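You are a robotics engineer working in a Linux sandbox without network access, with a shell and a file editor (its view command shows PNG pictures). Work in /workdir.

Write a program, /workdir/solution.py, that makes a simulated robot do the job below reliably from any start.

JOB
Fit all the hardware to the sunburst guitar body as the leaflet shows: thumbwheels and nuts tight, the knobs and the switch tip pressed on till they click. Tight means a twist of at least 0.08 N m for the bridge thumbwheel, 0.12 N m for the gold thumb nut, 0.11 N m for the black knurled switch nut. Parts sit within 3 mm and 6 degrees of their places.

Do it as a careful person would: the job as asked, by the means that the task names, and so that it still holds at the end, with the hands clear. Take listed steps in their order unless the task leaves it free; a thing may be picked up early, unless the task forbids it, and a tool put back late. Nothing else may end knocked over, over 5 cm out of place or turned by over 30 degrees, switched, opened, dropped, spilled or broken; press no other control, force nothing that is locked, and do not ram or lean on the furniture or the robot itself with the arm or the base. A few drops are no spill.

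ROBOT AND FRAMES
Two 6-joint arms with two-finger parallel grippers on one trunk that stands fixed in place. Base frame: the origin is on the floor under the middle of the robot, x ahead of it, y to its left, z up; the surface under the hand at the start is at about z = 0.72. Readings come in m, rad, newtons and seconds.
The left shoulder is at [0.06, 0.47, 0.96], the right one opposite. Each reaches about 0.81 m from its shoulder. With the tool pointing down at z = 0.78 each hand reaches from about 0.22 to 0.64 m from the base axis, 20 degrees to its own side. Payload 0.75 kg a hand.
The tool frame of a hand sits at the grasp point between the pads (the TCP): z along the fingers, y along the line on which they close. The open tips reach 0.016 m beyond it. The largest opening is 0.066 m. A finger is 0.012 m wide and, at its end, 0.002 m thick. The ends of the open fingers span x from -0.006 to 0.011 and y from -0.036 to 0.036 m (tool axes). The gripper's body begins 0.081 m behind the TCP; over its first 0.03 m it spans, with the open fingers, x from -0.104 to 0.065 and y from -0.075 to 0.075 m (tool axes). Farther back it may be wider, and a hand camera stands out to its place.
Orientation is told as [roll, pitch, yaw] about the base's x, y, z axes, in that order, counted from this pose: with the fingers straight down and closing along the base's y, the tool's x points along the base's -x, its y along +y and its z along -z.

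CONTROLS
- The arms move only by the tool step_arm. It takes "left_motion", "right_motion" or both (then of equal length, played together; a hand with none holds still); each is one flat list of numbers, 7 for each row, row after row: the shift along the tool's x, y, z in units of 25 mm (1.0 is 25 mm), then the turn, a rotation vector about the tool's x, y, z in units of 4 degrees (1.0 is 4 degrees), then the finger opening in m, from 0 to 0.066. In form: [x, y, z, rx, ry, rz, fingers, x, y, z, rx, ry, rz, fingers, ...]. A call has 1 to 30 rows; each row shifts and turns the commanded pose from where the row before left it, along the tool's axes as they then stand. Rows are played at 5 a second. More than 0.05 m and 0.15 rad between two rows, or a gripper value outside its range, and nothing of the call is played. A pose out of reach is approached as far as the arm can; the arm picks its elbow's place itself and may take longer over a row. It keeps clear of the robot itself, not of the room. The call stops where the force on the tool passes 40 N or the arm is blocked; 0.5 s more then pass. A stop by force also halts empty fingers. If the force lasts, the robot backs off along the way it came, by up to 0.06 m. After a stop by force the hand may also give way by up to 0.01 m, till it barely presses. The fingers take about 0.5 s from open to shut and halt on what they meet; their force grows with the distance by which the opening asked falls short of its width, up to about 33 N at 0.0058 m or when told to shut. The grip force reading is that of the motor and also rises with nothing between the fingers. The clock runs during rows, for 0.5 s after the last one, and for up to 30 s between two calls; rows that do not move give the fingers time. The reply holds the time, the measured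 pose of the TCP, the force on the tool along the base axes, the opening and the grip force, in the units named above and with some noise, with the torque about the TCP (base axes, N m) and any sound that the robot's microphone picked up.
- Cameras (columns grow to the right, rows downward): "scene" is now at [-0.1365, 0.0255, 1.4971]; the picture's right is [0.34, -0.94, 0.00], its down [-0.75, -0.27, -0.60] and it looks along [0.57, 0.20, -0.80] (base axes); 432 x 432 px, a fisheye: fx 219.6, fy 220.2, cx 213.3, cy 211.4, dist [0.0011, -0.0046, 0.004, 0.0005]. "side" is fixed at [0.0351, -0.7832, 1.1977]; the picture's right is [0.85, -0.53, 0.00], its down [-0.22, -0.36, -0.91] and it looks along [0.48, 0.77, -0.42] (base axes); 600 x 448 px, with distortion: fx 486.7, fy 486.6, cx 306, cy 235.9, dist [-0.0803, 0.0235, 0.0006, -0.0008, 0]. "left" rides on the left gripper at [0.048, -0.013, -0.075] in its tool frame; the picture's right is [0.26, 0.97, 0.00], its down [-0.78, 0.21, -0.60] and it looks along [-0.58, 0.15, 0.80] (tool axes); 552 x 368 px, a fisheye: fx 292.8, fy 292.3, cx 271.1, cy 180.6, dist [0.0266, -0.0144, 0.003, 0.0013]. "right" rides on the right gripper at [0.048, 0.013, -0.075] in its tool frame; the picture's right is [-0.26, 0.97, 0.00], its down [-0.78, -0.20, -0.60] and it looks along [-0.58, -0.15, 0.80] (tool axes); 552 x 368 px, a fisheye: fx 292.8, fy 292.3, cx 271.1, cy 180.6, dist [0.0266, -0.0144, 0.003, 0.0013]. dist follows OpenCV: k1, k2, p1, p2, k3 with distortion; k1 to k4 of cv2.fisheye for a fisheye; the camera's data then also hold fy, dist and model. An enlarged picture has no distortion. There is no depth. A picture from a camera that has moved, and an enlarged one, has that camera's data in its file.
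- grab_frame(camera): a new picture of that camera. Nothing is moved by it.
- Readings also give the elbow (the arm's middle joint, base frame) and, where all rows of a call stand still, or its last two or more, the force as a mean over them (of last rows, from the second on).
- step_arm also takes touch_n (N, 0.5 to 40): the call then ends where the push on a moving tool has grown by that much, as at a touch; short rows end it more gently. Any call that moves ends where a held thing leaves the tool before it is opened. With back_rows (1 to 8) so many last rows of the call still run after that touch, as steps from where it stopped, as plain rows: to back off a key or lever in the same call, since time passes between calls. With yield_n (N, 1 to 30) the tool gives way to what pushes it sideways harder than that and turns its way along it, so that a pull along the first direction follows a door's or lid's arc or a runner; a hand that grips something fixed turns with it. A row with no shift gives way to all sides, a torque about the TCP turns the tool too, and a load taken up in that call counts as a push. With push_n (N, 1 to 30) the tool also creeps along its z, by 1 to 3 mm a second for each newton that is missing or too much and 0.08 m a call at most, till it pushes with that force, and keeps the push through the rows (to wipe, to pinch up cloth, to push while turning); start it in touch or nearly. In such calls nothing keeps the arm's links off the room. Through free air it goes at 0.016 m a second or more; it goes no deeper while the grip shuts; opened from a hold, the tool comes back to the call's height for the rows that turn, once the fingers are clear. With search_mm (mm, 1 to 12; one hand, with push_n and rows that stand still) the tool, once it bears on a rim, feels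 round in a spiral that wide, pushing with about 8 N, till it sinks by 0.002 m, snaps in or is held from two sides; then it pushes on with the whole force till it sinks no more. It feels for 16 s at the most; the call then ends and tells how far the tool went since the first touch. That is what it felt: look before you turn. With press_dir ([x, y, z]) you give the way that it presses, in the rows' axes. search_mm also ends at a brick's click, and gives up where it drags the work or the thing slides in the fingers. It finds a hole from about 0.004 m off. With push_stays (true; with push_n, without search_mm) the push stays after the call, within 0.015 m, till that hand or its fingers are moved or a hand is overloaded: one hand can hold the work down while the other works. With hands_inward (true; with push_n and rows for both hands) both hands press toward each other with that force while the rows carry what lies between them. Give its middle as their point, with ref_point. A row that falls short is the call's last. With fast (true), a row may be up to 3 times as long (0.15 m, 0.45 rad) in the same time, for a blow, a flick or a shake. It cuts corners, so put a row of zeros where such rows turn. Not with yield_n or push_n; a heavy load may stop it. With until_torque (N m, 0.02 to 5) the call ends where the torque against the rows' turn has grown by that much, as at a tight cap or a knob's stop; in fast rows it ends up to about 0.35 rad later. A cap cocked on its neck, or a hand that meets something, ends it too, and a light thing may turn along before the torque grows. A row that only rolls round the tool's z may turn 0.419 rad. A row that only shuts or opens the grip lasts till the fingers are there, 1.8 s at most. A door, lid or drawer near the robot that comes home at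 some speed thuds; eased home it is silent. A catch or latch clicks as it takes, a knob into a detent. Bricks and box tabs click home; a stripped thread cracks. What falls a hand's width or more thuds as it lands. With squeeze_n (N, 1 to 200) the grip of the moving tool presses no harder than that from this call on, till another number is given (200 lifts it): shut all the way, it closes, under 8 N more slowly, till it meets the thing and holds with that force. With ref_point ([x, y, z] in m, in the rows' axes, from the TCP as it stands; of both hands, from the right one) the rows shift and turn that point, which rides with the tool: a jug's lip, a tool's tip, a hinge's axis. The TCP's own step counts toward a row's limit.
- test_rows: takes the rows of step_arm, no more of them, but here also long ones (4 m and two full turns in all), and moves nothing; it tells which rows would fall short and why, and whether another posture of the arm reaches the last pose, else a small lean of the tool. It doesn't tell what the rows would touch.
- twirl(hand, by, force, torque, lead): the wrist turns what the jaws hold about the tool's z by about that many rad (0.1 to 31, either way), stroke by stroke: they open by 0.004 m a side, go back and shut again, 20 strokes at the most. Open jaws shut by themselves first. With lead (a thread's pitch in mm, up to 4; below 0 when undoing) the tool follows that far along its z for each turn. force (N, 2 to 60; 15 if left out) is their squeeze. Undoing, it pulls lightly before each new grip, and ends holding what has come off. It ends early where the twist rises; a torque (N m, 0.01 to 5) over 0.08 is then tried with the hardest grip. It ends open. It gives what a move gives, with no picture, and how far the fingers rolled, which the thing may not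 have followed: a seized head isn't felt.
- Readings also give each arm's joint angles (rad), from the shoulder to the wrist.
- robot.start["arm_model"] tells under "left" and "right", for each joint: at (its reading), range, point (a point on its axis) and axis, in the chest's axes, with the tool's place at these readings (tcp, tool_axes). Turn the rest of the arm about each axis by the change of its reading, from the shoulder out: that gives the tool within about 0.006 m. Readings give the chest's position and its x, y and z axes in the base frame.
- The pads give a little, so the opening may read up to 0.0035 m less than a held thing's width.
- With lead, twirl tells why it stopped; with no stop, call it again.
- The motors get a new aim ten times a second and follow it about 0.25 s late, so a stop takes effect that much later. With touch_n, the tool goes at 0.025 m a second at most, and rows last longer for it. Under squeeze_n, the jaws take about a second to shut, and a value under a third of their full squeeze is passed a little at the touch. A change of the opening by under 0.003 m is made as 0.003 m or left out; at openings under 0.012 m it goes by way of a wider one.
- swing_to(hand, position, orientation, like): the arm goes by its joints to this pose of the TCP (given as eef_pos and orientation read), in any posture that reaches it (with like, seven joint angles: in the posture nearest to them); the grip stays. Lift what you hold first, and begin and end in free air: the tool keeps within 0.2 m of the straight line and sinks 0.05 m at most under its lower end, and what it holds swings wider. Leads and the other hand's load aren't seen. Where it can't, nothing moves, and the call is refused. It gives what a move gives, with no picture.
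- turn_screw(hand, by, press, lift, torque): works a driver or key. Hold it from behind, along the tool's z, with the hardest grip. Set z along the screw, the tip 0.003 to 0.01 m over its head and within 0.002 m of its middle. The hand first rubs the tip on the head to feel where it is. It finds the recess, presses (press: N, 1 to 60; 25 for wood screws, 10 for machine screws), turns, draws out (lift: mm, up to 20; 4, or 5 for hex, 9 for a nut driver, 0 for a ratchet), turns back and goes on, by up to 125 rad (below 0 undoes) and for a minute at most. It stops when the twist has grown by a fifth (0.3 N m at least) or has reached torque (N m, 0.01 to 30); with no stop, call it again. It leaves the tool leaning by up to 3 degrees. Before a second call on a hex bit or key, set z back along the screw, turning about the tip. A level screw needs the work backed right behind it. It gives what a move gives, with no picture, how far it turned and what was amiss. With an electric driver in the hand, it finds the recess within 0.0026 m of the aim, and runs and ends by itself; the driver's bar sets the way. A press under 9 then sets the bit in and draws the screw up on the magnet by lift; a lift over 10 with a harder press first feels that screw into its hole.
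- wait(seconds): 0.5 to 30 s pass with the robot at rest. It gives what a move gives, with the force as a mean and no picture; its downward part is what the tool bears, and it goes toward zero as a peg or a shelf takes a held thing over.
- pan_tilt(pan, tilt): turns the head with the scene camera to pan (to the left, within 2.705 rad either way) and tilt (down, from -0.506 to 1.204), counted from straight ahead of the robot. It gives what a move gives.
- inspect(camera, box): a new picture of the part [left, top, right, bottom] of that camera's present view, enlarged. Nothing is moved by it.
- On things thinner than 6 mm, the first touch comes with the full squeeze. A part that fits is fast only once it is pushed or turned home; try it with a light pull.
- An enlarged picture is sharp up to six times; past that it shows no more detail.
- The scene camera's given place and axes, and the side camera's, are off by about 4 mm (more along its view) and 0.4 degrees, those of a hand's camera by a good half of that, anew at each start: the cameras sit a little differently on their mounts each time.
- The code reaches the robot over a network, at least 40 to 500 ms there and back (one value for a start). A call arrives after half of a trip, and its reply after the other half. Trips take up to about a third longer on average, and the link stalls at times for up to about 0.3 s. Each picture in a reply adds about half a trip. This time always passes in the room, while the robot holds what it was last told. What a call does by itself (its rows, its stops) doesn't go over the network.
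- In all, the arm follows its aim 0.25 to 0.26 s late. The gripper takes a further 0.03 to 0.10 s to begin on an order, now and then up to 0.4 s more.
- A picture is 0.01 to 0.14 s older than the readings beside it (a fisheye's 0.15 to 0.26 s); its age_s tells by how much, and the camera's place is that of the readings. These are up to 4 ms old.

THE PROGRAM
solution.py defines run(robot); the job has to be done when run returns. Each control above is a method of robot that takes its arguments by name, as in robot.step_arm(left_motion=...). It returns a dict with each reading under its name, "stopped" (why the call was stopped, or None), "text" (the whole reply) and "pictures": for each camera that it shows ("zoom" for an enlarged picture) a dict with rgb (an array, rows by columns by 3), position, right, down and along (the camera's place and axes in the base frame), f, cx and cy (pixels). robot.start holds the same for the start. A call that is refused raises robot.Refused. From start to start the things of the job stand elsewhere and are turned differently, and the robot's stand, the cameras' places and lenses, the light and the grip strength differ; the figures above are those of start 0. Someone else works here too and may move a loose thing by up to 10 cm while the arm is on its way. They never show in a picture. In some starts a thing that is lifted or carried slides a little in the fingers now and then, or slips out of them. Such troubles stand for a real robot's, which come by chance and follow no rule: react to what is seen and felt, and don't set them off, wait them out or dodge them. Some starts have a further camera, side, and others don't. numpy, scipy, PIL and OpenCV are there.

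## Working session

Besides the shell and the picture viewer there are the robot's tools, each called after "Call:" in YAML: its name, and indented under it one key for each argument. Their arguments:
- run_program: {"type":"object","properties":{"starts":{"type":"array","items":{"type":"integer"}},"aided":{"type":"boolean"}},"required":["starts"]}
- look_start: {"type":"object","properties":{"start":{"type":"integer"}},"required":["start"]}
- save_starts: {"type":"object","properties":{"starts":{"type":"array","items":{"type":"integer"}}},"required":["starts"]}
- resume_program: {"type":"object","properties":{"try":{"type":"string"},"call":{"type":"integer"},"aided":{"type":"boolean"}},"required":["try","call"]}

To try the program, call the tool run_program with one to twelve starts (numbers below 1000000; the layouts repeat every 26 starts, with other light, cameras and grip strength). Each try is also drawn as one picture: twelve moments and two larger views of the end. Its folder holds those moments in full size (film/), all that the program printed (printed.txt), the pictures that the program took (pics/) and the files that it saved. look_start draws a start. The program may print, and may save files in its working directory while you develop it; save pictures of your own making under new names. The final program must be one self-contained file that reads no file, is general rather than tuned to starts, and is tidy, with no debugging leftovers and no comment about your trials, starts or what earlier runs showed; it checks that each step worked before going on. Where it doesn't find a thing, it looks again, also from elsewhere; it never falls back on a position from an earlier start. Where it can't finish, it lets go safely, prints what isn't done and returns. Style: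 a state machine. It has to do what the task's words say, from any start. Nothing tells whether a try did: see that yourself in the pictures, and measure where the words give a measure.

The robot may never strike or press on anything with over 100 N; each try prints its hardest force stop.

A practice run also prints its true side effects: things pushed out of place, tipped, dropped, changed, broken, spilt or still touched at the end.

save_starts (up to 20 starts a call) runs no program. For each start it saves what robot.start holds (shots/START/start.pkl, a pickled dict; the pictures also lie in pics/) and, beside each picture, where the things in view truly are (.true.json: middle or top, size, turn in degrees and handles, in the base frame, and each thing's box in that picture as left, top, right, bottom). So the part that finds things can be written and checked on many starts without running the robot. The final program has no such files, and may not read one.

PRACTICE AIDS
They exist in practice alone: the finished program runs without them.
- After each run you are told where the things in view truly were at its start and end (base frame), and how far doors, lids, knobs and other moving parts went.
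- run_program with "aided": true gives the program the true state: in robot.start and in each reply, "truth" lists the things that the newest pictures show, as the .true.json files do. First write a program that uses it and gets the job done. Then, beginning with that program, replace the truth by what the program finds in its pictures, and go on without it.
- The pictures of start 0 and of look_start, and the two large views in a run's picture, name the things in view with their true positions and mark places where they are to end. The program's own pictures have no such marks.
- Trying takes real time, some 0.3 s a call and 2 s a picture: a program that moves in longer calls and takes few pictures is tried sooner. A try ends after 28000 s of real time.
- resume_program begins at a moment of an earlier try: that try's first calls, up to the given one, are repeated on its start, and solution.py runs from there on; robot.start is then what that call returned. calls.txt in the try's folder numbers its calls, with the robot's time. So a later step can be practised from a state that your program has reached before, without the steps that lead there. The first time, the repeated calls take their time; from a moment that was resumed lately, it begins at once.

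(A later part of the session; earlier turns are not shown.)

Call:
run_program:
  starts: [158,159,160,161,162,163,164,165,166,167,168,169]

```text
start 158: the program ran to its end; ended at 2609 s after 1499 calls; force stops 0; side effects: none; picture: runs/033_start158/film.png
truly, at the start (base frame, m): cream twin-coil pickup middle [0.394, 0.211, 0.742], turned -151.0 degrees; pickup ring middle [0.54, 0.318, 0.733], turned -90.0 degrees; black twin-coil pickup middle [0.27, 0.254, 0.742], turned 105.0 degrees; pickup ring middle [0.425, 0.318, 0.733], turned -90.0 degrees; narrow copper coil middle [0.333, 0.256, 0.742], turned -2.0 degrees; white coil cover middle [0.544, 0.225, 0.736], turned 113.0 degrees; six-saddle bridge middle [0.52, -0.39, 0.736], turned -90.0 degrees; gold tailpiece middle [0.52, -0.465, 0.735], turned -90.0 degrees; cream switch washer middle [0.335, -0.355, 0.738], turned -90.0 degrees; barrel jack middle [0.519, -0.528, 0.743], turned -131.0 degrees; bridge thumbwheel middle [0.445, -0.355, 0.732], turned 134.0 degrees; gold thumb nut middle [0.492, -0.422, 0.735], turned -46.0 degrees; bridge thumbwheel middle [0.297, -0.416, 0.732], turned 76.0 degrees; gold thumb nut middle [0.474, -0.513, 0.735], turned -119.0 degrees; amber speed knob middle [0.336, -0.405, 0.736], turned -10.0 degrees; amber speed knob middle [0.23, -0.4, 0.727], turned -11.0 degrees
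truly, at the end (base frame, m): cream twin-coil pickup middle [0.424, -0.117, 0.773], turned -90.0 degrees; pickup ring middle [0.424, -0.025, 0.778], turned -90.0 degrees; black twin-coil pickup middle [0.424, -0.024, 0.773], turned -90.0 degrees; pickup ring middle [0.424, -0.117, 0.778], turned -90.0 degrees; narrow copper coil middle [0.423, -0.071, 0.773], turned 90.0 degrees; white coil cover middle [0.424, -0.07, 0.782], turned -90.0 degrees; six-saddle bridge middle [0.423, 0.031, 0.789], turned 90.0 degrees; gold tailpiece middle [0.423, 0.079, 0.783], turned 90.0 degrees; cream switch washer middle [0.511, -0.161, 0.775], turned -123.0 degrees; barrel jack middle [0.334, 0.115, 0.77], turned -26.0 degrees; bridge thumbwheel middle [0.46, 0.031, 0.779], turned -134.0 degrees; gold thumb nut middle [0.382, 0.078, 0.795], turned 143.0 degrees; bridge thumbwheel middle [0.386, 0.031, 0.779], turned 110.0 degrees; gold thumb nut middle [0.464, 0.078, 0.795], turned 129.0 degrees; amber speed knob middle [0.331, 0.047, 0.784], turned 128.0 degrees; amber speed knob middle [0.335, -0.023, 0.784], turned -25.0 degrees
Fitted: thumbwheel
Fitted: thumbwheel
Fitted: tailpiece
Fitted: bridge
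Fitted: thumb nut
Fitted: thumb nut
Fitted: black pickup
Fitted: copper coil
Fitted: cream pickup
Fitted: pickup ring
Fitted: pickup ring
Fitted: coil cover
Fitted: amber knob
Fitted: amber knob
Fitted: black knob
Fitted: black knob
Fitted: jack
Fitted: washer
Fitted: switch nut
Fitted: switch tip
All the hardware is fitted.

start 159: the program ran to its end; ended at 2621 s after 1720 calls; force stops 0; side effects: none; picture: runs/033_start159/film.png
truly, at the start (base frame, m): cream twin-coil pickup middle [0.429, 0.526, 0.742], turned 88.0 degrees; pickup ring middle [0.607, 0.512, 0.733], turned -177.0 degrees; black twin-coil pickup middle [0.505, 0.419, 0.742], turned 50.0 degrees; pickup ring middle [0.525, 0.518, 0.733], turned -90.0 degrees; narrow copper coil middle [0.404, 0.393, 0.742], turned 82.0 degrees; white coil cover middle [0.356, 0.493, 0.736], turned -19.0 degrees; six-saddle bridge middle [0.62, -0.19, 0.736], turned -90.0 degrees; gold tailpiece middle [0.634, -0.271, 0.735], turned -81.0 degrees; cream switch washer middle [0.435, -0.155, 0.738], turned -90.0 degrees; barrel jack middle [0.468, -0.28, 0.743], turned -170.0 degrees; bridge thumbwheel middle [0.611, -0.151, 0.732], turned 114.0 degrees; gold thumb nut middle [0.464, -0.243, 0.735], turned -177.0 degrees; bridge thumbwheel middle [0.585, -0.224, 0.732], turned -160.0 degrees; gold thumb nut middle [0.358, -0.305, 0.735], turned -137.0 degrees; amber speed knob middle [0.385, -0.155, 0.736], turned -90.0 degrees; amber speed knob middle [0.539, -0.174, 0.736], turned -133.0 degrees
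truly, at the end (base frame, m): cream twin-coil pickup middle [0.513, 0.083, 0.773], turned -92.0 degrees; pickup ring middle [0.512, 0.083, 0.778], turned -92.0 degrees; black twin-coil pickup middle [0.516, 0.175, 0.773], turned -92.0 degrees; pickup ring middle [0.516, 0.174, 0.778], turned -92.0 degrees; narrow copper coil middle [0.514, 0.129, 0.773], turned 88.0 degrees; white coil cover middle [0.515, 0.128, 0.782], turned -92.0 degrees; six-saddle bridge middle [0.517, 0.231, 0.789], turned 88.0 degrees; gold tailpiece middle [0.518, 0.278, 0.783], turned 88.0 degrees; cream switch washer middle [0.597, 0.036, 0.775], turned -41.0 degrees; barrel jack middle [0.432, 0.317, 0.77], turned -117.0 degrees; bridge thumbwheel middle [0.48, 0.232, 0.779], turned -57.0 degrees; gold thumb nut middle [0.477, 0.279, 0.795], turned -24.0 degrees; bridge thumbwheel middle [0.554, 0.23, 0.779], turned -14.0 degrees; gold thumb nut middle [0.559, 0.277, 0.795], turned 68.0 degrees; amber speed knob middle [0.427, 0.181, 0.784], turned -70.0 degrees; amber speed knob middle [0.425, 0.251, 0.784], turned -101.0 degrees
Fitted: thumbwheel
Fitted: thumbwheel
Fitted: tailpiece
Fitted: bridge
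Fitted: thumb nut
Fitted: thumb nut
black pickup: stopped in row 6 (left hand): the held thing left the tool; the commanded pose is now the measured one
Fitted: black pickup
Fitted: copper coil
Fitted: cream pickup
Fitted: pickup ring
Fitted: pickup ring
Fitted: coil cover
Fitted: amber knob
Fitted: amber knob
Fitted: black knob
Fitted: black knob
Fitted: jack
Fitted: washer
Fitted: switch nut
Fitted: switch tip
All the hardware is fitted.

start 160: the program ran to its end; ended at 3014 s after 2035 calls; force stops 0; side effects: none; picture: runs/033_start160/film.png
truly, at the start (base frame, m): cream twin-coil pickup middle [0.687, 0.208, 0.742], turned 76.0 degrees; pickup ring middle [0.69, 0.318, 0.733], turned -90.0 degrees; black twin-coil pickup middle [0.534, 0.24, 0.742], turned 3.0 degrees; pickup ring middle [0.575, 0.318, 0.733], turned -90.0 degrees; narrow copper coil middle [0.461, 0.211, 0.742], turned 92.0 degrees; white coil cover middle [0.445, 0.334, 0.736], turned -113.0 degrees; six-saddle bridge middle [0.623, -0.367, 0.736], turned -94.0 degrees; gold tailpiece middle [0.67, -0.465, 0.735], turned -90.0 degrees; cream switch washer middle [0.485, -0.355, 0.738], turned -90.0 degrees; barrel jack middle [0.664, -0.521, 0.743], turned 175.0 degrees; bridge thumbwheel middle [0.638, -0.429, 0.732], turned -29.0 degrees; gold thumb nut middle [0.452, -0.415, 0.735], turned 13.0 degrees; bridge thumbwheel middle [0.696, -0.363, 0.732], turned -122.0 degrees; gold thumb nut middle [0.578, -0.493, 0.735], turned -92.0 degrees; amber speed knob middle [0.392, -0.354, 0.732], turned 68.0 degrees; amber speed knob middle [0.457, -0.456, 0.736], turned -29.0 degrees
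truly, at the end (base frame, m): cream twin-coil pickup middle [0.548, -0.116, 0.773], turned -90.0 degrees; pickup ring middle [0.548, -0.116, 0.778], turned 90.0 degrees; black twin-coil pickup middle [0.548, -0.024, 0.773], turned -90.0 degrees; pickup ring middle [0.549, -0.024, 0.778], turned 90.0 degrees; narrow copper coil middle [0.548, -0.07, 0.773], turned 90.0 degrees; white coil cover middle [0.549, -0.07, 0.782], turned 90.0 degrees; six-saddle bridge middle [0.548, 0.031, 0.789], turned -90.0 degrees; gold tailpiece middle [0.548, 0.079, 0.783], turned -90.0 degrees; cream switch washer middle [0.634, -0.161, 0.775], turned -28.0 degrees; barrel jack middle [0.461, 0.115, 0.77], turned -135.0 degrees; bridge thumbwheel middle [0.585, 0.031, 0.779], turned 40.0 degrees; gold thumb nut middle [0.589, 0.078, 0.795], turned 125.0 degrees; bridge thumbwheel middle [0.511, 0.031, 0.779], turned -30.0 degrees; gold thumb nut middle [0.507, 0.078, 0.795], turned 33.0 degrees; amber speed knob middle [0.456, 0.048, 0.784], turned -65.0 degrees; amber speed knob middle [0.46, -0.022, 0.784], turned 44.0 degrees
Fitted: thumbwheel
Fitted: thumbwheel
Fitted: tailpiece
Fitted: bridge
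Fitted: thumb nut
Fitted: thumb nut
Fitted: black pickup
Fitted: copper coil
Fitted: cream pickup
pickup ring: the part is not seen in the fingers
Fitted: pickup ring
pickup ring: the part does not find its seat
Fitted: pickup ring
Fitted: coil cover
Fitted: amber knob
Fitted: amber knob
Fitted: black knob
Fitted: black knob
Fitted: jack
Fitted: washer
switch nut: stopped in row 12 (right hand): the held thing left the tool; the commanded pose is now the measured one
Fitted: switch nut
Fitted: switch tip
All the hardware is fitted.

start 161: the program ran to its end; ended at 2683 s after 1578 calls; force stops 0; side effects: none; picture: runs/033_start161/film.png
truly, at the start (base frame, m): cream twin-coil pickup middle [0.59, 0.335, 0.742], turned -90.0 degrees; pickup ring middle [0.569, 0.396, 0.733], turned 92.0 degrees; black twin-coil pickup middle [0.473, 0.305, 0.742], turned -130.0 degrees; pickup ring middle [0.404, 0.436, 0.733], turned 49.0 degrees; narrow copper coil middle [0.305, 0.366, 0.742], turned -42.0 degrees; white coil cover middle [0.338, 0.293, 0.736], turned 92.0 degrees; six-saddle bridge middle [0.57, -0.29, 0.736], turned -90.0 degrees; gold tailpiece middle [0.57, -0.365, 0.735], turned -90.0 degrees; cream switch washer middle [0.385, -0.255, 0.738], turned -90.0 degrees; barrel jack middle [0.443, -0.398, 0.743], turned -9.0 degrees; bridge thumbwheel middle [0.283, -0.259, 0.723], turned -108.0 degrees; gold thumb nut middle [0.496, -0.322, 0.735], turned 26.0 degrees; bridge thumbwheel middle [0.478, -0.267, 0.732], turned -62.0 degrees; gold thumb nut middle [0.569, -0.412, 0.735], turned 83.0 degrees; amber speed knob middle [0.328, -0.299, 0.736], turned -139.0 degrees; amber speed knob middle [0.283, -0.313, 0.727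], turned -161.0 degrees
truly, at the end (base frame, m): cream twin-coil pickup middle [0.46, -0.028, 0.773], turned 87.0 degrees; pickup ring middle [0.46, -0.028, 0.778], turned -93.0 degrees; black twin-coil pickup middle [0.465, 0.064, 0.773], turned -93.0 degrees; pickup ring middle [0.465, 0.063, 0.778], turned 87.0 degrees; narrow copper coil middle [0.462, 0.018, 0.773], turned 87.0 degrees; white coil cover middle [0.463, 0.018, 0.782], turned -93.0 degrees; six-saddle bridge middle [0.467, 0.12, 0.789], turned 87.0 degrees; gold tailpiece middle [0.469, 0.167, 0.783], turned 86.0 degrees; cream switch washer middle [0.543, -0.078, 0.775], turned 15.0 degrees; barrel jack middle [0.384, 0.208, 0.77], turned 57.0 degrees; bridge thumbwheel middle [0.43, 0.122, 0.779], turned 107.0 degrees; gold thumb nut middle [0.429, 0.169, 0.795], turned -176.0 degrees; bridge thumbwheel middle [0.504, 0.118, 0.779], turned 50.0 degrees; gold thumb nut middle [0.511, 0.165, 0.795], turned -92.0 degrees; amber speed knob middle [0.376, 0.142, 0.784], turned -64.0 degrees; amber speed knob middle [0.377, 0.071, 0.784], turned 89.0 degrees
Fitted: thumbwheel
Fitted: thumbwheel
Fitted: tailpiece
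Fitted: bridge
Fitted: thumb nut
Fitted: thumb nut
Fitted: black pickup
Fitted: copper coil
Fitted: cream pickup
Fitted: pickup ring
Fitted: pickup ring
Fitted: coil cover
Fitted: amber knob
Fitted: amber knob
Fitted: black knob
Fitted: black knob
Fitted: jack
Fitted: washer
Fitted: switch nut
Fitted: switch tip
All the hardware is fitted.

start 162: the program ran to its end; ended at 4973 s after 2616 calls; force stops 1, the hardest at 40 N; side effects: none; picture: runs/033_start162/film.png
truly, at the start (base frame, m): cream twin-coil pickup middle [0.618, 0.382, 0.742], turned -69.0 degrees; pickup ring middle [0.572, 0.46, 0.733], turned 79.0 degrees; black twin-coil pickup middle [0.525, 0.385, 0.742], turned -90.0 degrees; pickup ring middle [0.458, 0.48, 0.733], turned -11.0 degrees; narrow copper coil middle [0.366, 0.366, 0.742], turned -106.0 degrees; white coil cover middle [0.389, 0.45, 0.736], turned 8.0 degrees; six-saddle bridge middle [0.62, -0.24, 0.736], turned -90.0 degrees; gold tailpiece middle [0.638, -0.321, 0.735], turned -30.0 degrees; cream switch washer middle [0.435, -0.205, 0.738], turned -90.0 degrees; barrel jack middle [0.548, -0.344, 0.743], turned -79.0 degrees; bridge thumbwheel middle [0.466, -0.249, 0.732], turned 171.0 degrees; gold thumb nut middle [0.341, -0.224, 0.726], turned 48.0 degrees; bridge thumbwheel middle [0.492, -0.286, 0.732], turned -177.0 degrees; gold thumb nut middle [0.503, -0.357, 0.735], turned 35.0 degrees; amber speed knob middle [0.582, -0.199, 0.736], turned -174.0 degrees; amber speed knob middle [0.402, -0.264, 0.736], turned -57.0 degrees
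truly, at the end (base frame, m): cream twin-coil pickup middle [0.512, 0.025, 0.773], turned -92.0 degrees; pickup ring middle [0.512, 0.025, 0.778], turned 88.0 degrees; black twin-coil pickup middle [0.516, 0.116, 0.773], turned -92.0 degrees; pickup ring middle [0.516, 0.115, 0.778], turned -92.0 degrees; narrow copper coil middle [0.514, 0.07, 0.773], turned 88.0 degrees; white coil cover middle [0.515, 0.069, 0.782], turned -92.0 degrees; six-saddle bridge middle [0.518, 0.172, 0.789], turned 88.0 degrees; gold tailpiece middle [0.519, 0.219, 0.783], turned 88.0 degrees; cream switch washer middle [0.596, -0.024, 0.775], turned -97.0 degrees; barrel jack middle [0.432, 0.259, 0.77], turned -38.0 degrees; bridge thumbwheel middle [0.554, 0.171, 0.779], turned -101.0 degrees; gold thumb nut middle [0.56, 0.218, 0.795], turned 2.0 degrees; bridge thumbwheel middle [0.48, 0.173, 0.779], turned -35.0 degrees; gold thumb nut middle [0.478, 0.221, 0.795], turned -170.0 degrees; amber speed knob middle [0.426, 0.192, 0.784], turned -137.0 degrees; amber speed knob middle [0.428, 0.122, 0.784], turned -27.0 degrees
Fitted: thumbwheel
Fitted: thumbwheel
Fitted: tailpiece
Fitted: bridge
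Fitted: thumb nut
thumb nut: the hand is held up
Fitted: thumb nut
Fitted: black pickup
copper coil: stopped in row 6 (left hand): the held thing left the tool; the commanded pose is now the measured one
Fitted: copper coil
Fitted: cream pickup
Fitted: pickup ring
Fitted: pickup ring
Fitted: coil cover
Fitted: amber knob
Fitted: amber knob
Fitted: black knob
Not done: black knob, jack, washer, switch nut, switch tip
Fitted: jack
Fitted: washer
switch nut: stopped in row 2 (right hand): the force on the tool passed its limit at 40 N (the readings are from after the stop); the commanded pose is now the measured one
Fitted: switch nut
switch tip: the hand is held up
Fitted: switch tip
All the hardware is fitted.

start 163: the program ran to its end; ended at 2878 s after 1481 calls; force stops 0; side effects: none; picture: runs/033_start163/film.png
truly, at the start (base frame, m): cream twin-coil pickup middle [0.54, 0.285, 0.742], turned -90.0 degrees; pickup ring middle [0.54, 0.368, 0.733], turned -90.0 degrees; black twin-coil pickup middle [0.425, 0.285, 0.742], turned -90.0 degrees; pickup ring middle [0.416, 0.386, 0.733], turned 152.0 degrees; narrow copper coil middle [0.337, 0.285, 0.742], turned -120.0 degrees; white coil cover middle [0.255, 0.295, 0.736], turned -35.0 degrees; six-saddle bridge middle [0.434, -0.415, 0.736], turned -12.0 degrees; gold tailpiece middle [0.52, -0.415, 0.735], turned -90.0 degrees; cream switch washer middle [0.335, -0.305, 0.738], turned -90.0 degrees; barrel jack middle [0.525, -0.459, 0.743], turned -81.0 degrees; bridge thumbwheel middle [0.24, -0.296, 0.723], turned 127.0 degrees; gold thumb nut middle [0.241, -0.393, 0.726], turned -74.0 degrees; bridge thumbwheel middle [0.539, -0.35, 0.732], turned -10.0 degrees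; gold thumb nut middle [0.479, -0.462, 0.735], turned 166.0 degrees; amber speed knob middle [0.285, -0.305, 0.736], turned -90.0 degrees; amber speed knob middle [0.285, -0.401, 0.736], turned -90.0 degrees
truly, at the end (base frame, m): cream twin-coil pickup middle [0.425, -0.069, 0.773], turned -91.0 degrees; pickup ring middle [0.425, -0.07, 0.778], turned 89.0 degrees; black twin-coil pickup middle [0.427, 0.022, 0.773], turned -91.0 degrees; pickup ring middle [0.428, 0.022, 0.778], turned 88.0 degrees; narrow copper coil middle [0.426, -0.024, 0.773], turned 88.0 degrees; white coil cover middle [0.426, -0.024, 0.782], turned 88.0 degrees; six-saddle bridge middle [0.428, 0.078, 0.789], turned -91.0 degrees; gold tailpiece middle [0.43, 0.125, 0.783], turned 88.0 degrees; cream switch washer middle [0.509, -0.117, 0.775], turned -128.0 degrees; barrel jack middle [0.342, 0.164, 0.77], turned 0.0 degrees; bridge thumbwheel middle [0.391, 0.079, 0.779], turned -93.0 degrees; gold thumb nut middle [0.388, 0.126, 0.795], turned 59.0 degrees; bridge thumbwheel middle [0.465, 0.077, 0.779], turned 119.0 degrees; gold thumb nut middle [0.47, 0.124, 0.795], turned 16.0 degrees; amber speed knob middle [0.336, 0.097, 0.784], turned 42.0 degrees; amber speed knob middle [0.339, 0.027, 0.784], turned 40.0 degrees
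Fitted: thumbwheel
Fitted: thumbwheel
Fitted: tailpiece
Fitted: bridge
Fitted: thumb nut
Fitted: thumb nut
Fitted: black pickup
Fitted: copper coil
Fitted: cream pickup
Fitted: pickup ring
Fitted: pickup ring
Fitted: coil cover
Fitted: amber knob
Fitted: amber knob
Fitted: black knob
Fitted: black knob
Fitted: jack
washer: the part has turned in the fingers
Fitted: washer
switch nut: the hand is held up
Fitted: switch nut
Fitted: switch tip
All the hardware is fitted.

start 164: the program ran to its end; ended at 3448 s after 1716 calls; force stops 0; side effects: none; picture: runs/033_start164/film.png
truly, at the start (base frame, m): cream twin-coil pickup middle [0.64, 0.285, 0.742], turned -90.0 degrees; pickup ring middle [0.64, 0.368, 0.733], turned -90.0 degrees; black twin-coil pickup middle [0.433, 0.238, 0.742], turned -89.0 degrees; pickup ring middle [0.504, 0.373, 0.733], turned -19.0 degrees; narrow copper coil middle [0.401, 0.305, 0.742], turned 119.0 degrees; white coil cover middle [0.514, 0.259, 0.736], turned -39.0 degrees; six-saddle bridge middle [0.62, -0.34, 0.736], turned -90.0 degrees; gold tailpiece middle [0.659, -0.413, 0.735], turned -14.0 degrees; cream switch washer middle [0.435, -0.305, 0.738], turned -90.0 degrees; barrel jack middle [0.608, -0.453, 0.743], turned -173.0 degrees; bridge thumbwheel middle [0.332, -0.398, 0.723], turned 138.0 degrees; gold thumb nut middle [0.553, -0.295, 0.735], turned -90.0 degrees; bridge thumbwheel middle [0.497, -0.395, 0.732], turned -113.0 degrees; gold thumb nut middle [0.426, -0.475, 0.735], turned -128.0 degrees; amber speed knob middle [0.34, -0.301, 0.732], turned 109.0 degrees; amber speed knob middle [0.427, -0.419, 0.736], turned 51.0 degrees
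truly, at the end (base frame, m): cream twin-coil pickup middle [0.535, -0.062, 0.773], turned 94.0 degrees; pickup ring middle [0.536, -0.061, 0.778], turned 94.0 degrees; black twin-coil pickup middle [0.529, 0.03, 0.773], turned -86.0 degrees; pickup ring middle [0.53, 0.03, 0.778], turned 94.0 degrees; narrow copper coil middle [0.531, -0.016, 0.773], turned -86.0 degrees; white coil cover middle [0.532, -0.016, 0.782], turned -86.0 degrees; six-saddle bridge middle [0.526, 0.084, 0.789], turned 94.0 degrees; gold tailpiece middle [0.522, 0.131, 0.783], turned -86.0 degrees; cream switch washer middle [0.624, -0.101, 0.775], turned -27.0 degrees; barrel jack middle [0.431, 0.163, 0.77], turned -91.0 degrees; bridge thumbwheel middle [0.562, 0.087, 0.779], turned -61.0 degrees; gold thumb nut middle [0.481, 0.129, 0.795], turned 111.0 degrees; bridge thumbwheel middle [0.488, 0.082, 0.779], turned -31.0 degrees; gold thumb nut middle [0.563, 0.135, 0.795], turned -28.0 degrees; amber speed knob middle [0.432, 0.096, 0.784], turned 11.0 degrees; amber speed knob middle [0.441, 0.026, 0.784], turned 60.0 degrees
Fitted: thumbwheel
Fitted: thumbwheel
Fitted: tailpiece
Fitted: bridge
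Fitted: thumb nut
Fitted: thumb nut
Fitted: black pickup
Fitted: copper coil
Fitted: cream pickup
Fitted: pickup ring
Fitted: pickup ring
Fitted: coil cover
Fitted: amber knob
Fitted: amber knob
Fitted: black knob
Fitted: black knob
Fitted: jack
Fitted: washer
switch nut: the fingers closed on 0 mm, not on 16 mm
Fitted: switch nut
Fitted: switch tip
All the hardware is fitted.

start 165: the program ran to its end; ended at 4521 s after 2791 calls; force stops 0; side effects: none; picture: runs/033_start165/film.png
truly, at the start (base frame, m): cream twin-coil pickup middle [0.677, 0.264, 0.742], turned 146.0 degrees; pickup ring middle [0.69, 0.368, 0.733], turned -90.0 degrees; black twin-coil pickup middle [0.521, 0.263, 0.742], turned 156.0 degrees; pickup ring middle [0.534, 0.385, 0.733], turned 60.0 degrees; narrow copper coil middle [0.432, 0.252, 0.742], turned 96.0 degrees; white coil cover middle [0.419, 0.368, 0.736], turned -179.0 degrees; six-saddle bridge middle [0.67, -0.34, 0.736], turned -90.0 degrees; gold tailpiece middle [0.699, -0.397, 0.735], turned 126.0 degrees; cream switch washer middle [0.485, -0.305, 0.738], turned -90.0 degrees; barrel jack middle [0.585, -0.448, 0.743], turned -69.0 degrees; bridge thumbwheel middle [0.715, -0.298, 0.732], turned -97.0 degrees; gold thumb nut middle [0.424, -0.319, 0.735], turned -9.0 degrees; bridge thumbwheel middle [0.636, -0.3, 0.732], turned 24.0 degrees; gold thumb nut middle [0.665, -0.479, 0.735], turned -18.0 degrees; amber speed knob middle [0.496, -0.373, 0.736], turned 70.0 degrees; amber speed knob middle [0.439, -0.375, 0.736], turned 162.0 degrees
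truly, at the end (base frame, m): cream twin-coil pickup middle [0.543, -0.071, 0.773], turned -92.0 degrees; pickup ring middle [0.543, -0.071, 0.778], turned 88.0 degrees; black twin-coil pickup middle [0.546, 0.02, 0.773], turned -92.0 degrees; pickup ring middle [0.546, 0.019, 0.778], turned 88.0 degrees; narrow copper coil middle [0.544, -0.025, 0.773], turned -92.0 degrees; white coil cover middle [0.545, -0.024, 0.782], turned -92.0 degrees; six-saddle bridge middle [0.547, 0.076, 0.789], turned 88.0 degrees; gold tailpiece middle [0.548, 0.124, 0.783], turned -92.0 degrees; cream switch washer middle [0.627, -0.12, 0.775], turned 26.0 degrees; barrel jack middle [0.462, 0.164, 0.77], turned -17.0 degrees; bridge thumbwheel middle [0.584, 0.075, 0.779], turned -23.0 degrees; gold thumb nut middle [0.59, 0.122, 0.795], turned 48.0 degrees; bridge thumbwheel middle [0.51, 0.078, 0.779], turned 95.0 degrees; gold thumb nut middle [0.508, 0.125, 0.795], turned -159.0 degrees; amber speed knob middle [0.458, 0.026, 0.784], turned 148.0 degrees; amber speed knob middle [0.428, 0.287, 0.736], turned -42.0 degrees
Fitted: thumbwheel
Fitted: thumbwheel
Fitted: tailpiece
Fitted: bridge
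Fitted: thumb nut
Fitted: thumb nut
Fitted: black pickup
Fitted: copper coil
Fitted: cream pickup
Fitted: pickup ring
Fitted: pickup ring
Fitted: coil cover
Fitted: amber knob
amber knob: the part does not find its seat
amber knob: the part does not find its seat
amber knob: the part does not find its seat
amber knob: the part does not find its seat
amber knob: the part does not find its seat
amber knob: the part does not find its seat
amber knob: the part has turned in the fingers
amber knob: the part does not find its seat
Not done: amber knob, black knob, black knob, jack, washer, switch nut, switch tip
Fitted: black knob
Not done: black knob, jack, washer, switch nut, switch tip
Fitted: jack
Fitted: washer
Fitted: switch nut
Fitted: switch tip
All the hardware is fitted.

start 166: the program ran to its end; ended at 2693 s after 1586 calls; force stops 0; side effects: none; picture: runs/033_start166/film.png
truly, at the start (base frame, m): cream twin-coil pickup middle [0.516, 0.392, 0.742], turned -92.0 degrees; pickup ring middle [0.54, 0.468, 0.733], turned -90.0 degrees; black twin-coil pickup middle [0.398, 0.362, 0.742], turned -81.0 degrees; pickup ring middle [0.403, 0.47, 0.733], turned 166.0 degrees; narrow copper coil middle [0.323, 0.407, 0.742], turned 174.0 degrees; white coil cover middle [0.267, 0.379, 0.736], turned 42.0 degrees; six-saddle bridge middle [0.483, -0.262, 0.736], turned -113.0 degrees; gold tailpiece middle [0.52, -0.315, 0.735], turned -90.0 degrees; cream switch washer middle [0.335, -0.205, 0.738], turned -90.0 degrees; barrel jack middle [0.337, -0.366, 0.743], turned -168.0 degrees; bridge thumbwheel middle [0.409, -0.251, 0.732], turned 101.0 degrees; gold thumb nut middle [0.238, -0.265, 0.726], turned -126.0 degrees;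 bridge thumbwheel middle [0.447, -0.208, 0.732], turned -12.0 degrees; gold thumb nut middle [0.299, -0.333, 0.735], turned -28.0 degrees; amber speed knob middle [0.285, -0.205, 0.736], turned -90.0 degrees; amber speed knob middle [0.229, -0.199, 0.732], turned -88.0 degrees
truly, at the end (base frame, m): cream twin-coil pickup middle [0.426, 0.029, 0.773], turned -91.0 degrees; pickup ring middle [0.427, 0.029, 0.778], turned -91.0 degrees; black twin-coil pickup middle [0.427, 0.121, 0.773], turned -91.0 degrees; pickup ring middle [0.428, 0.12, 0.778], turned 89.0 degrees; narrow copper coil middle [0.427, 0.075, 0.773], turned -90.0 degrees; white coil cover middle [0.427, 0.074, 0.782], turned -91.0 degrees; six-saddle bridge middle [0.428, 0.176, 0.789], turned 89.0 degrees; gold tailpiece middle [0.429, 0.223, 0.783], turned 89.0 degrees; cream switch washer middle [0.511, -0.018, 0.775], turned -107.0 degrees; barrel jack middle [0.341, 0.262, 0.77], turned -86.0 degrees; bridge thumbwheel middle [0.391, 0.177, 0.779], turned -74.0 degrees; gold thumb nut middle [0.388, 0.224, 0.795], turned -23.0 degrees; bridge thumbwheel middle [0.465, 0.176, 0.779], turned 159.0 degrees; gold thumb nut middle [0.47, 0.223, 0.795], turned 158.0 degrees; amber speed knob middle [0.339, 0.125, 0.784], turned -52.0 degrees; amber speed knob middle [0.336, 0.195, 0.784], turned -180.0 degrees
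Fitted: thumbwheel
Fitted: thumbwheel
Fitted: tailpiece
Fitted: bridge
Fitted: thumb nut
Fitted: thumb nut
Fitted: black pickup
Fitted: copper coil
Fitted: cream pickup
Fitted: pickup ring
Fitted: pickup ring
Fitted: coil cover
Fitted: amber knob
Fitted: amber knob
Fitted: black knob
Fitted: black knob
Fitted: jack
Fitted: washer
switch nut: the fingers do not get round the part
Fitted: switch nut
Fitted: switch tip
All the hardware is fitted.

start 167: the program ran to its end; ended at 3261 s after 2067 calls; force stops 0; side effects: none; picture: runs/033_start167/film.png
truly, at the start (base frame, m): cream twin-coil pickup middle [0.678, 0.265, 0.742], turned -65.0 degrees; pickup ring middle [0.69, 0.368, 0.733], turned -90.0 degrees; black twin-coil pickup middle [0.407, 0.268, 0.742], turned -103.0 degrees; pickup ring middle [0.575, 0.368, 0.733], turned -90.0 degrees; narrow copper coil middle [0.491, 0.284, 0.742], turned -150.0 degrees; white coil cover middle [0.46, 0.368, 0.736], turned -90.0 degrees; six-saddle bridge middle [0.615, -0.332, 0.736], turned 0.0 degrees; gold tailpiece middle [0.67, -0.415, 0.735], turned -90.0 degrees; cream switch washer middle [0.485, -0.305, 0.738], turned -90.0 degrees; barrel jack middle [0.552, -0.473, 0.743], turned -55.0 degrees; bridge thumbwheel middle [0.475, -0.338, 0.732], turned -42.0 degrees; gold thumb nut middle [0.704, -0.297, 0.735], turned 34.0 degrees; bridge thumbwheel middle [0.448, -0.406, 0.732], turned 107.0 degrees; gold thumb nut middle [0.597, -0.451, 0.735], turned 152.0 degrees; amber speed knob middle [0.403, -0.315, 0.736], turned -15.0 degrees; amber speed knob middle [0.404, -0.427, 0.736], turned 59.0 degrees
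truly, at the end (base frame, m): cream twin-coil pickup middle [0.546, -0.066, 0.773], turned 89.0 degrees; pickup ring middle [0.549, 0.026, 0.778], turned -91.0 degrees; black twin-coil pickup middle [0.548, 0.026, 0.773], turned -91.0 degrees; pickup ring middle [0.546, -0.066, 0.778], turned 89.0 degrees; narrow copper coil middle [0.547, -0.019, 0.773], turned -91.0 degrees; white coil cover middle [0.546, -0.019, 0.782], turned -91.0 degrees; six-saddle bridge middle [0.549, 0.082, 0.789], turned 89.0 degrees; gold tailpiece middle [0.55, 0.129, 0.783], turned 89.0 degrees; cream switch washer middle [0.631, -0.113, 0.775], turned -26.0 degrees; barrel jack middle [0.463, 0.167, 0.77], turned 10.0 degrees; bridge thumbwheel middle [0.512, 0.083, 0.779], turned 7.0 degrees; gold thumb nut middle [0.509, 0.13, 0.795], turned -146.0 degrees; bridge thumbwheel middle [0.586, 0.082, 0.779], turned -158.0 degrees; gold thumb nut middle [0.591, 0.129, 0.795], turned -117.0 degrees; amber speed knob middle [0.46, 0.031, 0.784], turned 85.0 degrees; amber speed knob middle [0.457, 0.101, 0.784], turned -25.0 degrees
thumbwheel: the part has left the fingers
Fitted: thumbwheel
Fitted: thumbwheel
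Fitted: tailpiece
Fitted: bridge
Fitted: thumb nut
Fitted: thumb nut
Fitted: black pickup
Fitted: copper coil
Fitted: cream pickup
Fitted: pickup ring
Fitted: pickup ring
Fitted: coil cover
Fitted: amber knob
Fitted: amber knob
Fitted: black knob
Fitted: black knob
Fitted: jack
Fitted: washer
Fitted: switch nut
Fitted: switch tip
All the hardware is fitted.

start 168: the program ran to its end; ended at 3280 s after 1706 calls; force stops 0; side effects: none; picture: runs/033_start168/film.png
truly, at the start (base frame, m): cream twin-coil pickup middle [0.613, 0.291, 0.742], turned -149.0 degrees; pickup ring middle [0.64, 0.368, 0.733], turned -90.0 degrees; black twin-coil pickup middle [0.478, 0.264, 0.742], turned 166.0 degrees; pickup ring middle [0.471, 0.363, 0.733], turned 64.0 degrees; narrow copper coil middle [0.369, 0.275, 0.742], turned 14.0 degrees; white coil cover middle [0.38, 0.37, 0.736], turned 8.0 degrees; six-saddle bridge middle [0.659, -0.318, 0.736], turned 74.0 degrees; gold tailpiece middle [0.658, -0.38, 0.735], turned 115.0 degrees; cream switch washer middle [0.435, -0.305, 0.738], turned -90.0 degrees; barrel jack middle [0.539, -0.495, 0.729], turned -163.0 degrees; bridge thumbwheel middle [0.399, -0.355, 0.732], turned -16.0 degrees; gold thumb nut middle [0.462, -0.421, 0.735], turned 99.0 degrees; bridge thumbwheel middle [0.339, -0.333, 0.723], turned 38.0 degrees; gold thumb nut middle [0.621, -0.448, 0.735], turned -64.0 degrees; amber speed knob middle [0.385, -0.305, 0.736], turned -90.0 degrees; amber speed knob middle [0.332, -0.421, 0.727], turned 14.0 degrees
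truly, at the end (base frame, m): cream twin-coil pickup middle [0.523, -0.068, 0.773], turned 91.0 degrees; pickup ring middle [0.523, 0.024, 0.778], turned -89.0 degrees; black twin-coil pickup middle [0.522, 0.024, 0.773], turned -89.0 degrees; pickup ring middle [0.523, -0.068, 0.778], turned 91.0 degrees; narrow copper coil middle [0.523, -0.022, 0.773], turned 91.0 degrees; white coil cover middle [0.523, -0.021, 0.782], turned -89.0 degrees; six-saddle bridge middle [0.521, 0.079, 0.789], turned -89.0 degrees; gold tailpiece middle [0.52, 0.127, 0.783], turned 90.0 degrees; cream switch washer middle [0.61, -0.112, 0.775], turned 31.0 degrees; barrel jack middle [0.432, 0.163, 0.77], turned 46.0 degrees; bridge thumbwheel middle [0.558, 0.08, 0.779], turned 74.0 degrees; gold thumb nut middle [0.479, 0.126, 0.795], turned -139.0 degrees; bridge thumbwheel middle [0.484, 0.079, 0.779], turned -60.0 degrees; gold thumb nut middle [0.561, 0.127, 0.795], turned 57.0 degrees; amber speed knob middle [0.429, 0.095, 0.784], turned -60.0 degrees; amber speed knob middle [0.434, 0.025, 0.784], turned -91.0 degrees
Fitted: thumbwheel
Fitted: thumbwheel
Fitted: tailpiece
Fitted: bridge
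Fitted: thumb nut
Fitted: thumb nut
Fitted: black pickup
copper coil: stopped in row 5 (left hand): the held thing left the tool; the commanded pose is now the measured one
Fitted: copper coil
Fitted: cream pickup
Fitted: pickup ring
Fitted: pickup ring
Fitted: coil cover
Fitted: amber knob
Fitted: amber knob
Fitted: black knob
Fitted: black knob
Fitted: jack
Fitted: washer
Fitted: switch nut
Fitted: switch tip
All the hardware is fitted.

start 169: the program ran to its end; ended at 3007 s after 1618 calls; force stops 0; side effects: none; picture: runs/033_start169/film.png
truly, at the start (base frame, m): cream twin-coil pickup middle [0.563, 0.253, 0.742], turned -126.0 degrees; pickup ring middle [0.59, 0.368, 0.733], turned -90.0 degrees; black twin-coil pickup middle [0.452, 0.296, 0.742], turned 75.0 degrees; pickup ring middle [0.475, 0.368, 0.733], turned -90.0 degrees; narrow copper coil middle [0.323, 0.283, 0.742], turned 69.0 degrees; white coil cover middle [0.336, 0.386, 0.736], turned 43.0 degrees; six-saddle bridge middle [0.592, -0.327, 0.736], turned -88.0 degrees; gold tailpiece middle [0.57, -0.415, 0.735], turned -90.0 degrees; cream switch washer middle [0.385, -0.305, 0.738], turned -90.0 degrees; barrel jack middle [0.419, -0.494, 0.729], turned 167.0 degrees; bridge thumbwheel middle [0.373, -0.342, 0.732], turned 161.0 degrees; gold thumb nut middle [0.599, -0.362, 0.735], turned 103.0 degrees; bridge thumbwheel middle [0.287, -0.385, 0.723], turned -81.0 degrees; gold thumb nut middle [0.474, -0.445, 0.735], turned -42.0 degrees; amber speed knob middle [0.528, -0.37, 0.736], turned 87.0 degrees; amber speed knob middle [0.335, -0.401, 0.736], turned -90.0 degrees
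truly, at the end (base frame, m): cream twin-coil pickup middle [0.473, -0.07, 0.773], turned -90.0 degrees; pickup ring middle [0.474, 0.022, 0.778], turned -90.0 degrees; black twin-coil pickup middle [0.474, 0.022, 0.773], turned -90.0 degrees; pickup ring middle [0.474, -0.069, 0.778], turned 90.0 degrees; narrow copper coil middle [0.473, -0.024, 0.773], turned 90.0 degrees; white coil cover middle [0.474, -0.023, 0.782], turned 90.0 degrees; six-saddle bridge middle [0.473, 0.078, 0.789], turned 90.0 degrees; gold tailpiece middle [0.474, 0.125, 0.783], turned -90.0 degrees; cream switch washer middle [0.558, -0.116, 0.775], turned -21.0 degrees; barrel jack middle [0.386, 0.161, 0.77], turned -44.0 degrees; bridge thumbwheel middle [0.436, 0.078, 0.779], turned -53.0 degrees; gold thumb nut middle [0.432, 0.125, 0.795], turned -37.0 degrees; bridge thumbwheel middle [0.51, 0.078, 0.779], turned -48.0 degrees; gold thumb nut middle [0.514, 0.125, 0.795], turned 111.0 degrees; amber speed knob middle [0.385, 0.025, 0.784], turned 148.0 degrees; amber speed knob middle [0.381, 0.095, 0.784], turned 19.0 degrees
Fitted: thumbwheel
Fitted: thumbwheel
Fitted: tailpiece
Fitted: bridge
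Fitted: thumb nut
Fitted: thumb nut
Fitted: black pickup
Fitted: copper coil
Fitted: cream pickup
Fitted: pickup ring
Fitted: pickup ring
Fitted: coil cover
Fitted: amber knob
Fitted: amber knob
Fitted: black knob
Fitted: black knob
Fitted: jack
Fitted: washer
Fitted: switch nut
Fitted: switch tip
All the hardware is fitted.
```

```bash
cd /workdir; for s in 162 165; do echo == $s; grep -n "^STATE NEXT\|^STATE GIVE" runs/033_start$s/log.txt | cut -c1-110 | tail -14; done; echo; awk '/^STATE PLAN black knob/{f=1} /^STATE PLAN jack/{f=0} f' runs/033_start162/log.txt | grep "^STATE\|^PLAN\|^LYING\|^CHECK\|^MISHAP\|^STOCK\|^WAY" | cut -c1-200 | head -90
```

```text
== 162
1766:STATE NEXT copper coil tries 4 real 5221 cpu 113 pic 325
1863:STATE NEXT cream pickup tries 1 real 5323 cpu 118 pic 342
1951:STATE NEXT pickup ring tries 1 real 5419 cpu 122 pic 361
2034:STATE NEXT pickup ring tries 1 real 5523 cpu 127 pic 378
2119:STATE NEXT coil cover tries 1 real 5706 cpu 131 pic 397
2263:STATE NEXT amber knob tries 2 real 6153 cpu 138 pic 427
2393:STATE NEXT amber knob tries 2 real 6513 cpu 143 pic 452
2528:STATE NEXT black knob tries 2 real 6869 cpu 152 pic 480
4190:STATE GIVE_UP black knob tries 21 real 10155 cpu 792 pic 894
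4193:STATE NEXT black knob tries 0 real 10159 cpu 792 pic 894
4324:STATE NEXT jack tries 2 real 10316 cpu 800 pic 922
4391:STATE NEXT washer tries 1 real 10391 cpu 802 pic 935
4909:STATE NEXT switch nut tries 4 real 12083 cpu 820 pic 992
5139:STATE NEXT switch tip tries 6 real 12472 cpu 846 pic 1037
== 165
2029:STATE NEXT cream pickup tries 2 real 5356 cpu 123 pic 337
2117:STATE NEXT pickup ring tries 1 real 5462 cpu 128 pic 354
2244:STATE NEXT pickup ring tries 2 real 5629 cpu 139 pic 378
2379:STATE NEXT coil cover tries 2 real 5923 cpu 148 pic 404
2460:STATE NEXT amber knob tries 1 real 6198 cpu 151 pic 422
4210:STATE GIVE_UP amber knob tries 21 real 11213 cpu 358 pic 831
4224:STATE NEXT amber knob tries 0 real 11249 cpu 359 pic 833
4336:STATE NEXT black knob tries 1 real 11417 cpu 370 pic 856
4705:STATE GIVE_UP black knob tries 1 real 12075 cpu 531 pic 954
4708:STATE NEXT black knob tries 0 real 12084 cpu 531 pic 954
4852:STATE NEXT jack tries 2 real 12252 cpu 542 pic 982
4922:STATE NEXT washer tries 1 real 12329 cpu 545 pic 995
5365:STATE NEXT switch nut tries 2 real 13921 cpu 561 pic 1048
5510:STATE NEXT switch tip tries 2 real 14193 cpu 571 pic 1076

STATE PLAN black knob tries 0 real 6513 cpu 143 pic 452
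STOCK 20 switch tip boa [ 134 -279    5] 89 q0.87; black knob boa [-191 -380   -9] 2 q0.49
PLAN black knob right from board [-139.9 -419.5   -0.2] lean 0.633 cost 0.487 5.34 tilt 15 exact True skew 0 gap 35.8 arc 0
STATE PICK black knob tries 1 real 6553 cpu 147 pic 456
LYING black knob board 0 True 0.867 [ -0.3   0.1   0.2  -6.4 -14.    0. ]
STATE CARRY black knob tries 1 real 6602 cpu 148 pic 460
WAY body 0.491 4.37 [-90. -80.   0.]
STATE PLAN black knob tries 1 real 6644 cpu 149 pic 463
PLAN black knob left from body [-90. -80.   0.] lean 0 cost 0.636 1.36 tilt 15 exact True skew 0 gap 35.8 arc 0
STATE PICK black knob tries 2 real 6644 cpu 149 pic 463
LYING black knob body 0 True 0.926 [ 0.   1.   0.2 -5.5 -7.5 -0. ]
STATE CARRY black knob tries 2 real 6703 cpu 150 pic 467
WAY goal 0.67 0 [-133.5   75.3    4.9]
STATE INSERT black knob tries 2 real 6708 cpu 150 pic 468
STATE PRESS black knob tries 2 real 6793 cpu 152 pic 478
STATE RELEASE black knob tries 2 real 6830 cpu 152 pic 478
STATE CHECK black knob tries 2 real 6860 cpu 152 pic 478
CHECK black knob seen True q 0.873 xyz [0.2 0.3 2.9] axis [-0.7 -0.1] yaw -44.9 fastened True
STATE NEXT black knob tries 2 real 6869 cpu 152 pic 480
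STATE PLAN black knob tries 0 real 6869 cpu 152 pic 480
PLAN black knob right from board [-190.7 -379.9   -8.9] lean 2.63 cost 0.563 5.89 tilt 8 exact True skew 0 gap 35.8 arc 0
STATE PICK black knob tries 1 real 6869 cpu 153 pic 480
LYING black knob board 0 False 0.26 [0. 0. 0. 0. 0. 0.]
LYING black knob board 0.1 False 0.143 [0. 0. 0. 0. 0. 0.]
STATE SEARCH black knob tries 2 real 6896 cpu 154 pic 482
STOCK 20 switch tip boa [ 134 -279    5] 89 q0.87; black knob boa [-191 -380   -9] 2 q0.42
STOCK 20 switch tip boa [ 134 -279    5] 89 q0.87; black knob boa [-191 -380   -9] 2 q0.46
STATE PLAN black knob tries 2 real 6973 cpu 161 pic 490
PLAN black knob right from board [-190.8 -379.9   -8.9] lean 2.88 cost 0.614 5.84 tilt 8 exact True skew 0 gap 35.8 arc 0
STATE PICK black knob tries 3 real 6973 cpu 161 pic 490
LYING black knob board 0 False 0.265 [0. 0. 0. 0. 0. 0.]
LYING black knob board 0.1 False 0.164 [0. 0. 0. 0. 0. 0.]
STATE SEARCH black knob tries 4 real 6995 cpu 162 pic 492
STOCK 19 switch tip boa [ 134 -279    5] 89 q0.87
STOCK 19 switch tip boa [ 134 -278    5] 89 q0.78
STOCK 19 switch tip boa [ 134 -278    5] 89 q0.75
STOCK 19 switch tip boa [ 134 -278    5] 89 q0.75
STOCK 19 switch tip boa [ 134 -278    5] 89 q0.75
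STOCK 20 switch tip boa [ 134 -278    5] 89 q0.75; switch nut boa [  23 -308    0] 0 q0.61; jack boa [  25 -414   -1] 1 q0.54; black knob boa [-190 -379   -9] 3 q0.38
STOCK 20 switch tip boa [ 134 -278    5] 89 q0.75; switch nut boa [  23 -308    0] 0 q0.61; jack boa [  25 -414   -1] 1 q0.54; black knob boa [-191 -380   -9] 3 q0.38
STATE PLAN black knob tries 4 real 7322 cpu 213 pic 538
PLAN black knob right from board [-190.7 -380.    -8.7] lean 3.46 cost 1.04 5.91 tilt 15 exact True skew 0 gap 35.8 arc 0
STATE PICK black knob tries 5 real 7322 cpu 213 pic 538
LYING black knob board 0 False 0.197 [0. 0. 0. 0. 0. 0.]
LYING black knob board 0.1 False 0.178 [0. 0. 0. 0. 0. 0.]
STATE SEARCH black knob tries 6 real 7334 cpu 214 pic 540
STOCK 19 switch tip boa [ 134 -278    5] 89 q0.75; switch nut boa [  23 -308    0] 0 q0.61; jack boa [  25 -414   -1] 1 q0.54
STOCK 19 switch tip boa [ 134 -278    5] 89 q0.75; jack boa [  25 -415   -1] 1 q0.60
STOCK 19 switch tip boa [ 134 -279    5] 88 q0.75
STOCK 19 switch tip boa [ 134 -279    5] 88 q0.75
STOCK 19 switch tip boa [ 134 -279    5] 88 q0.75
STOCK 19 switch tip boa [ 134 -279    5] 88 q0.75; jack boa [  25 -414   -1] 1 q0.54
STOCK 19 switch tip boa [ 133 -278    5] 88 q0.78; jack boa [  23 -414    0] 0 q0.54
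STOCK 19 switch tip boa [ 134 -278    5] 88 q0.81; jack boa [  23 -414    0] 0 q0.54
STOCK 19 switch tip boa [ 134 -278    5] 88 q0.77; jack boa [  23 -414    0] 0 q0.54
STOCK 19 switch tip boa [ 134 -278    5] 88 q0.77; jack boa [  23 -414    0] 0 q0.54
STOCK 20 switch tip boa [ 134 -278    5] 88 q0.77; jack boa [  23 -414    0] 0 q0.54; black knob boa [-150  225   12] 90 q0.45
STOCK 19 switch tip boa [ 134 -278    5] 88 q0.77; jack boa [  23 -414    0] 0 q0.54
STOCK 19 switch tip boa [ 134 -278    5] 88 q0.77; jack boa [  23 -414    0] 0 q0.54
STATE SEARCH black knob tries 7 real 8203 cpu 367 pic 634
STOCK 20 switch tip boa [ 134 -278    5] 88 q0.77; jack boa [  23 -414    0] 0 q0.54; black knob boa [-191 -380   -9] 2 q0.49
STOCK 20 switch tip boa [ 134 -278    5] 88 q0.77; jack boa [  23 -414    0] 0 q0.54; black knob boa [-191 -380   -9] 3 q0.51
STATE PLAN black knob tries 7 real 8291 cpu 380 pic 642
PLAN black knob right from board [-190.8 -380.2   -8.7] lean 3.77 cost 0.729 6.05 tilt 8 exact True skew 0 gap 35.8 arc 0
STATE PICK black knob tries 8 real 8291 cpu 380 pic 642
LYING black knob board 0 False 0.249 [0. 0. 0. 0. 0. 0.]
LYING black knob board 0.1 False 0.129 [0. 0. 0. 0. 0. 0.]
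STATE SEARCH black knob tries 9 real 8310 cpu 381 pic 644
STOCK 20 switch tip boa [ 134 -278    5] 88 q0.77; jack boa [  23 -414    0] 0 q0.54; black knob boa [-191 -380   -9] 2 q0.42
STOCK 20 switch tip boa [ 134 -278    5] 88 q0.77; jack boa [  23 -414    0] 0 q0.54; black knob boa [-191 -380   -9] 2 q0.45
STATE PLAN black knob tries 9 real 8379 cpu 393 pic 652
PLAN black knob right from board [-190.9 -379.7   -8.6] lean 2.64 cost 0.522 5.84 tilt 8 exact True skew 0 gap 35.8 arc 0
STATE PICK black knob tries 10 real 8379 cpu 394 pic 652
LYING black knob board 0 False 0.228 [0. 0. 0. 0. 0. 0.]
LYING black knob board 0.1 False 0.15 [0. 0. 0. 0. 0. 0.]
STATE SEARCH black knob tries 11 real 8400 cpu 394 pic 654
STOCK 19 switch tip boa [ 134 -278    5] 88 q0.77; jack boa [  23 -414    0] 0 q0.54
STOCK 19 switch tip boa [ 134 -278    5] 88 q0.76; jack boa [  24 -414    0] 0 q0.59
STOCK 19 switch tip boa [ 134 -279    5] 88 q0.76
STOCK 19 switch tip boa [ 134 -279    5] 88 q0.76
STOCK 19 switch tip boa [ 134 -279    5] 88 q0.76
STOCK 19 switch tip boa [ 134 -279    5] 88 q0.76; switch nut boa [  23 -308    0] 0 q0.62; jack boa [  24 -414    0] 0 q0.55
STOCK 19 switch tip boa [ 133 -278    5] 88 q0.78; jack boa [  23 -414    0] 0 q0.56
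STOCK 19 switch tip boa [ 134 -278    5] 88 q0.81; jack boa [  23 -414    0] 0 q0.56
STOCK 19 switch tip boa [ 134 -279    5] 88 q0.78; jack boa [  23 -414    0] 0 q0.56
STOCK 19 switch tip boa [ 134 -279    5] 88 q0.78; jack boa [  23 -414    0] 0 q0.56
STOCK 20 switch tip boa [ 134 -279    5] 88 q0.78; jack boa [  23 -414    0] 0 q0.56; black knob boa [-150  225   12] 90 q0.44
STOCK 19 switch tip boa [ 134 -279    5] 88 q0.78; jack boa [  23 -414    0] 0 q0.56
STOCK 19 switch tip boa [ 134 -279    5] 88 q0.78; jack boa [  23 -414    0] 0 q0.56
STATE SEARCH black knob tries 12 real 9148 cpu 562 pic 748
```

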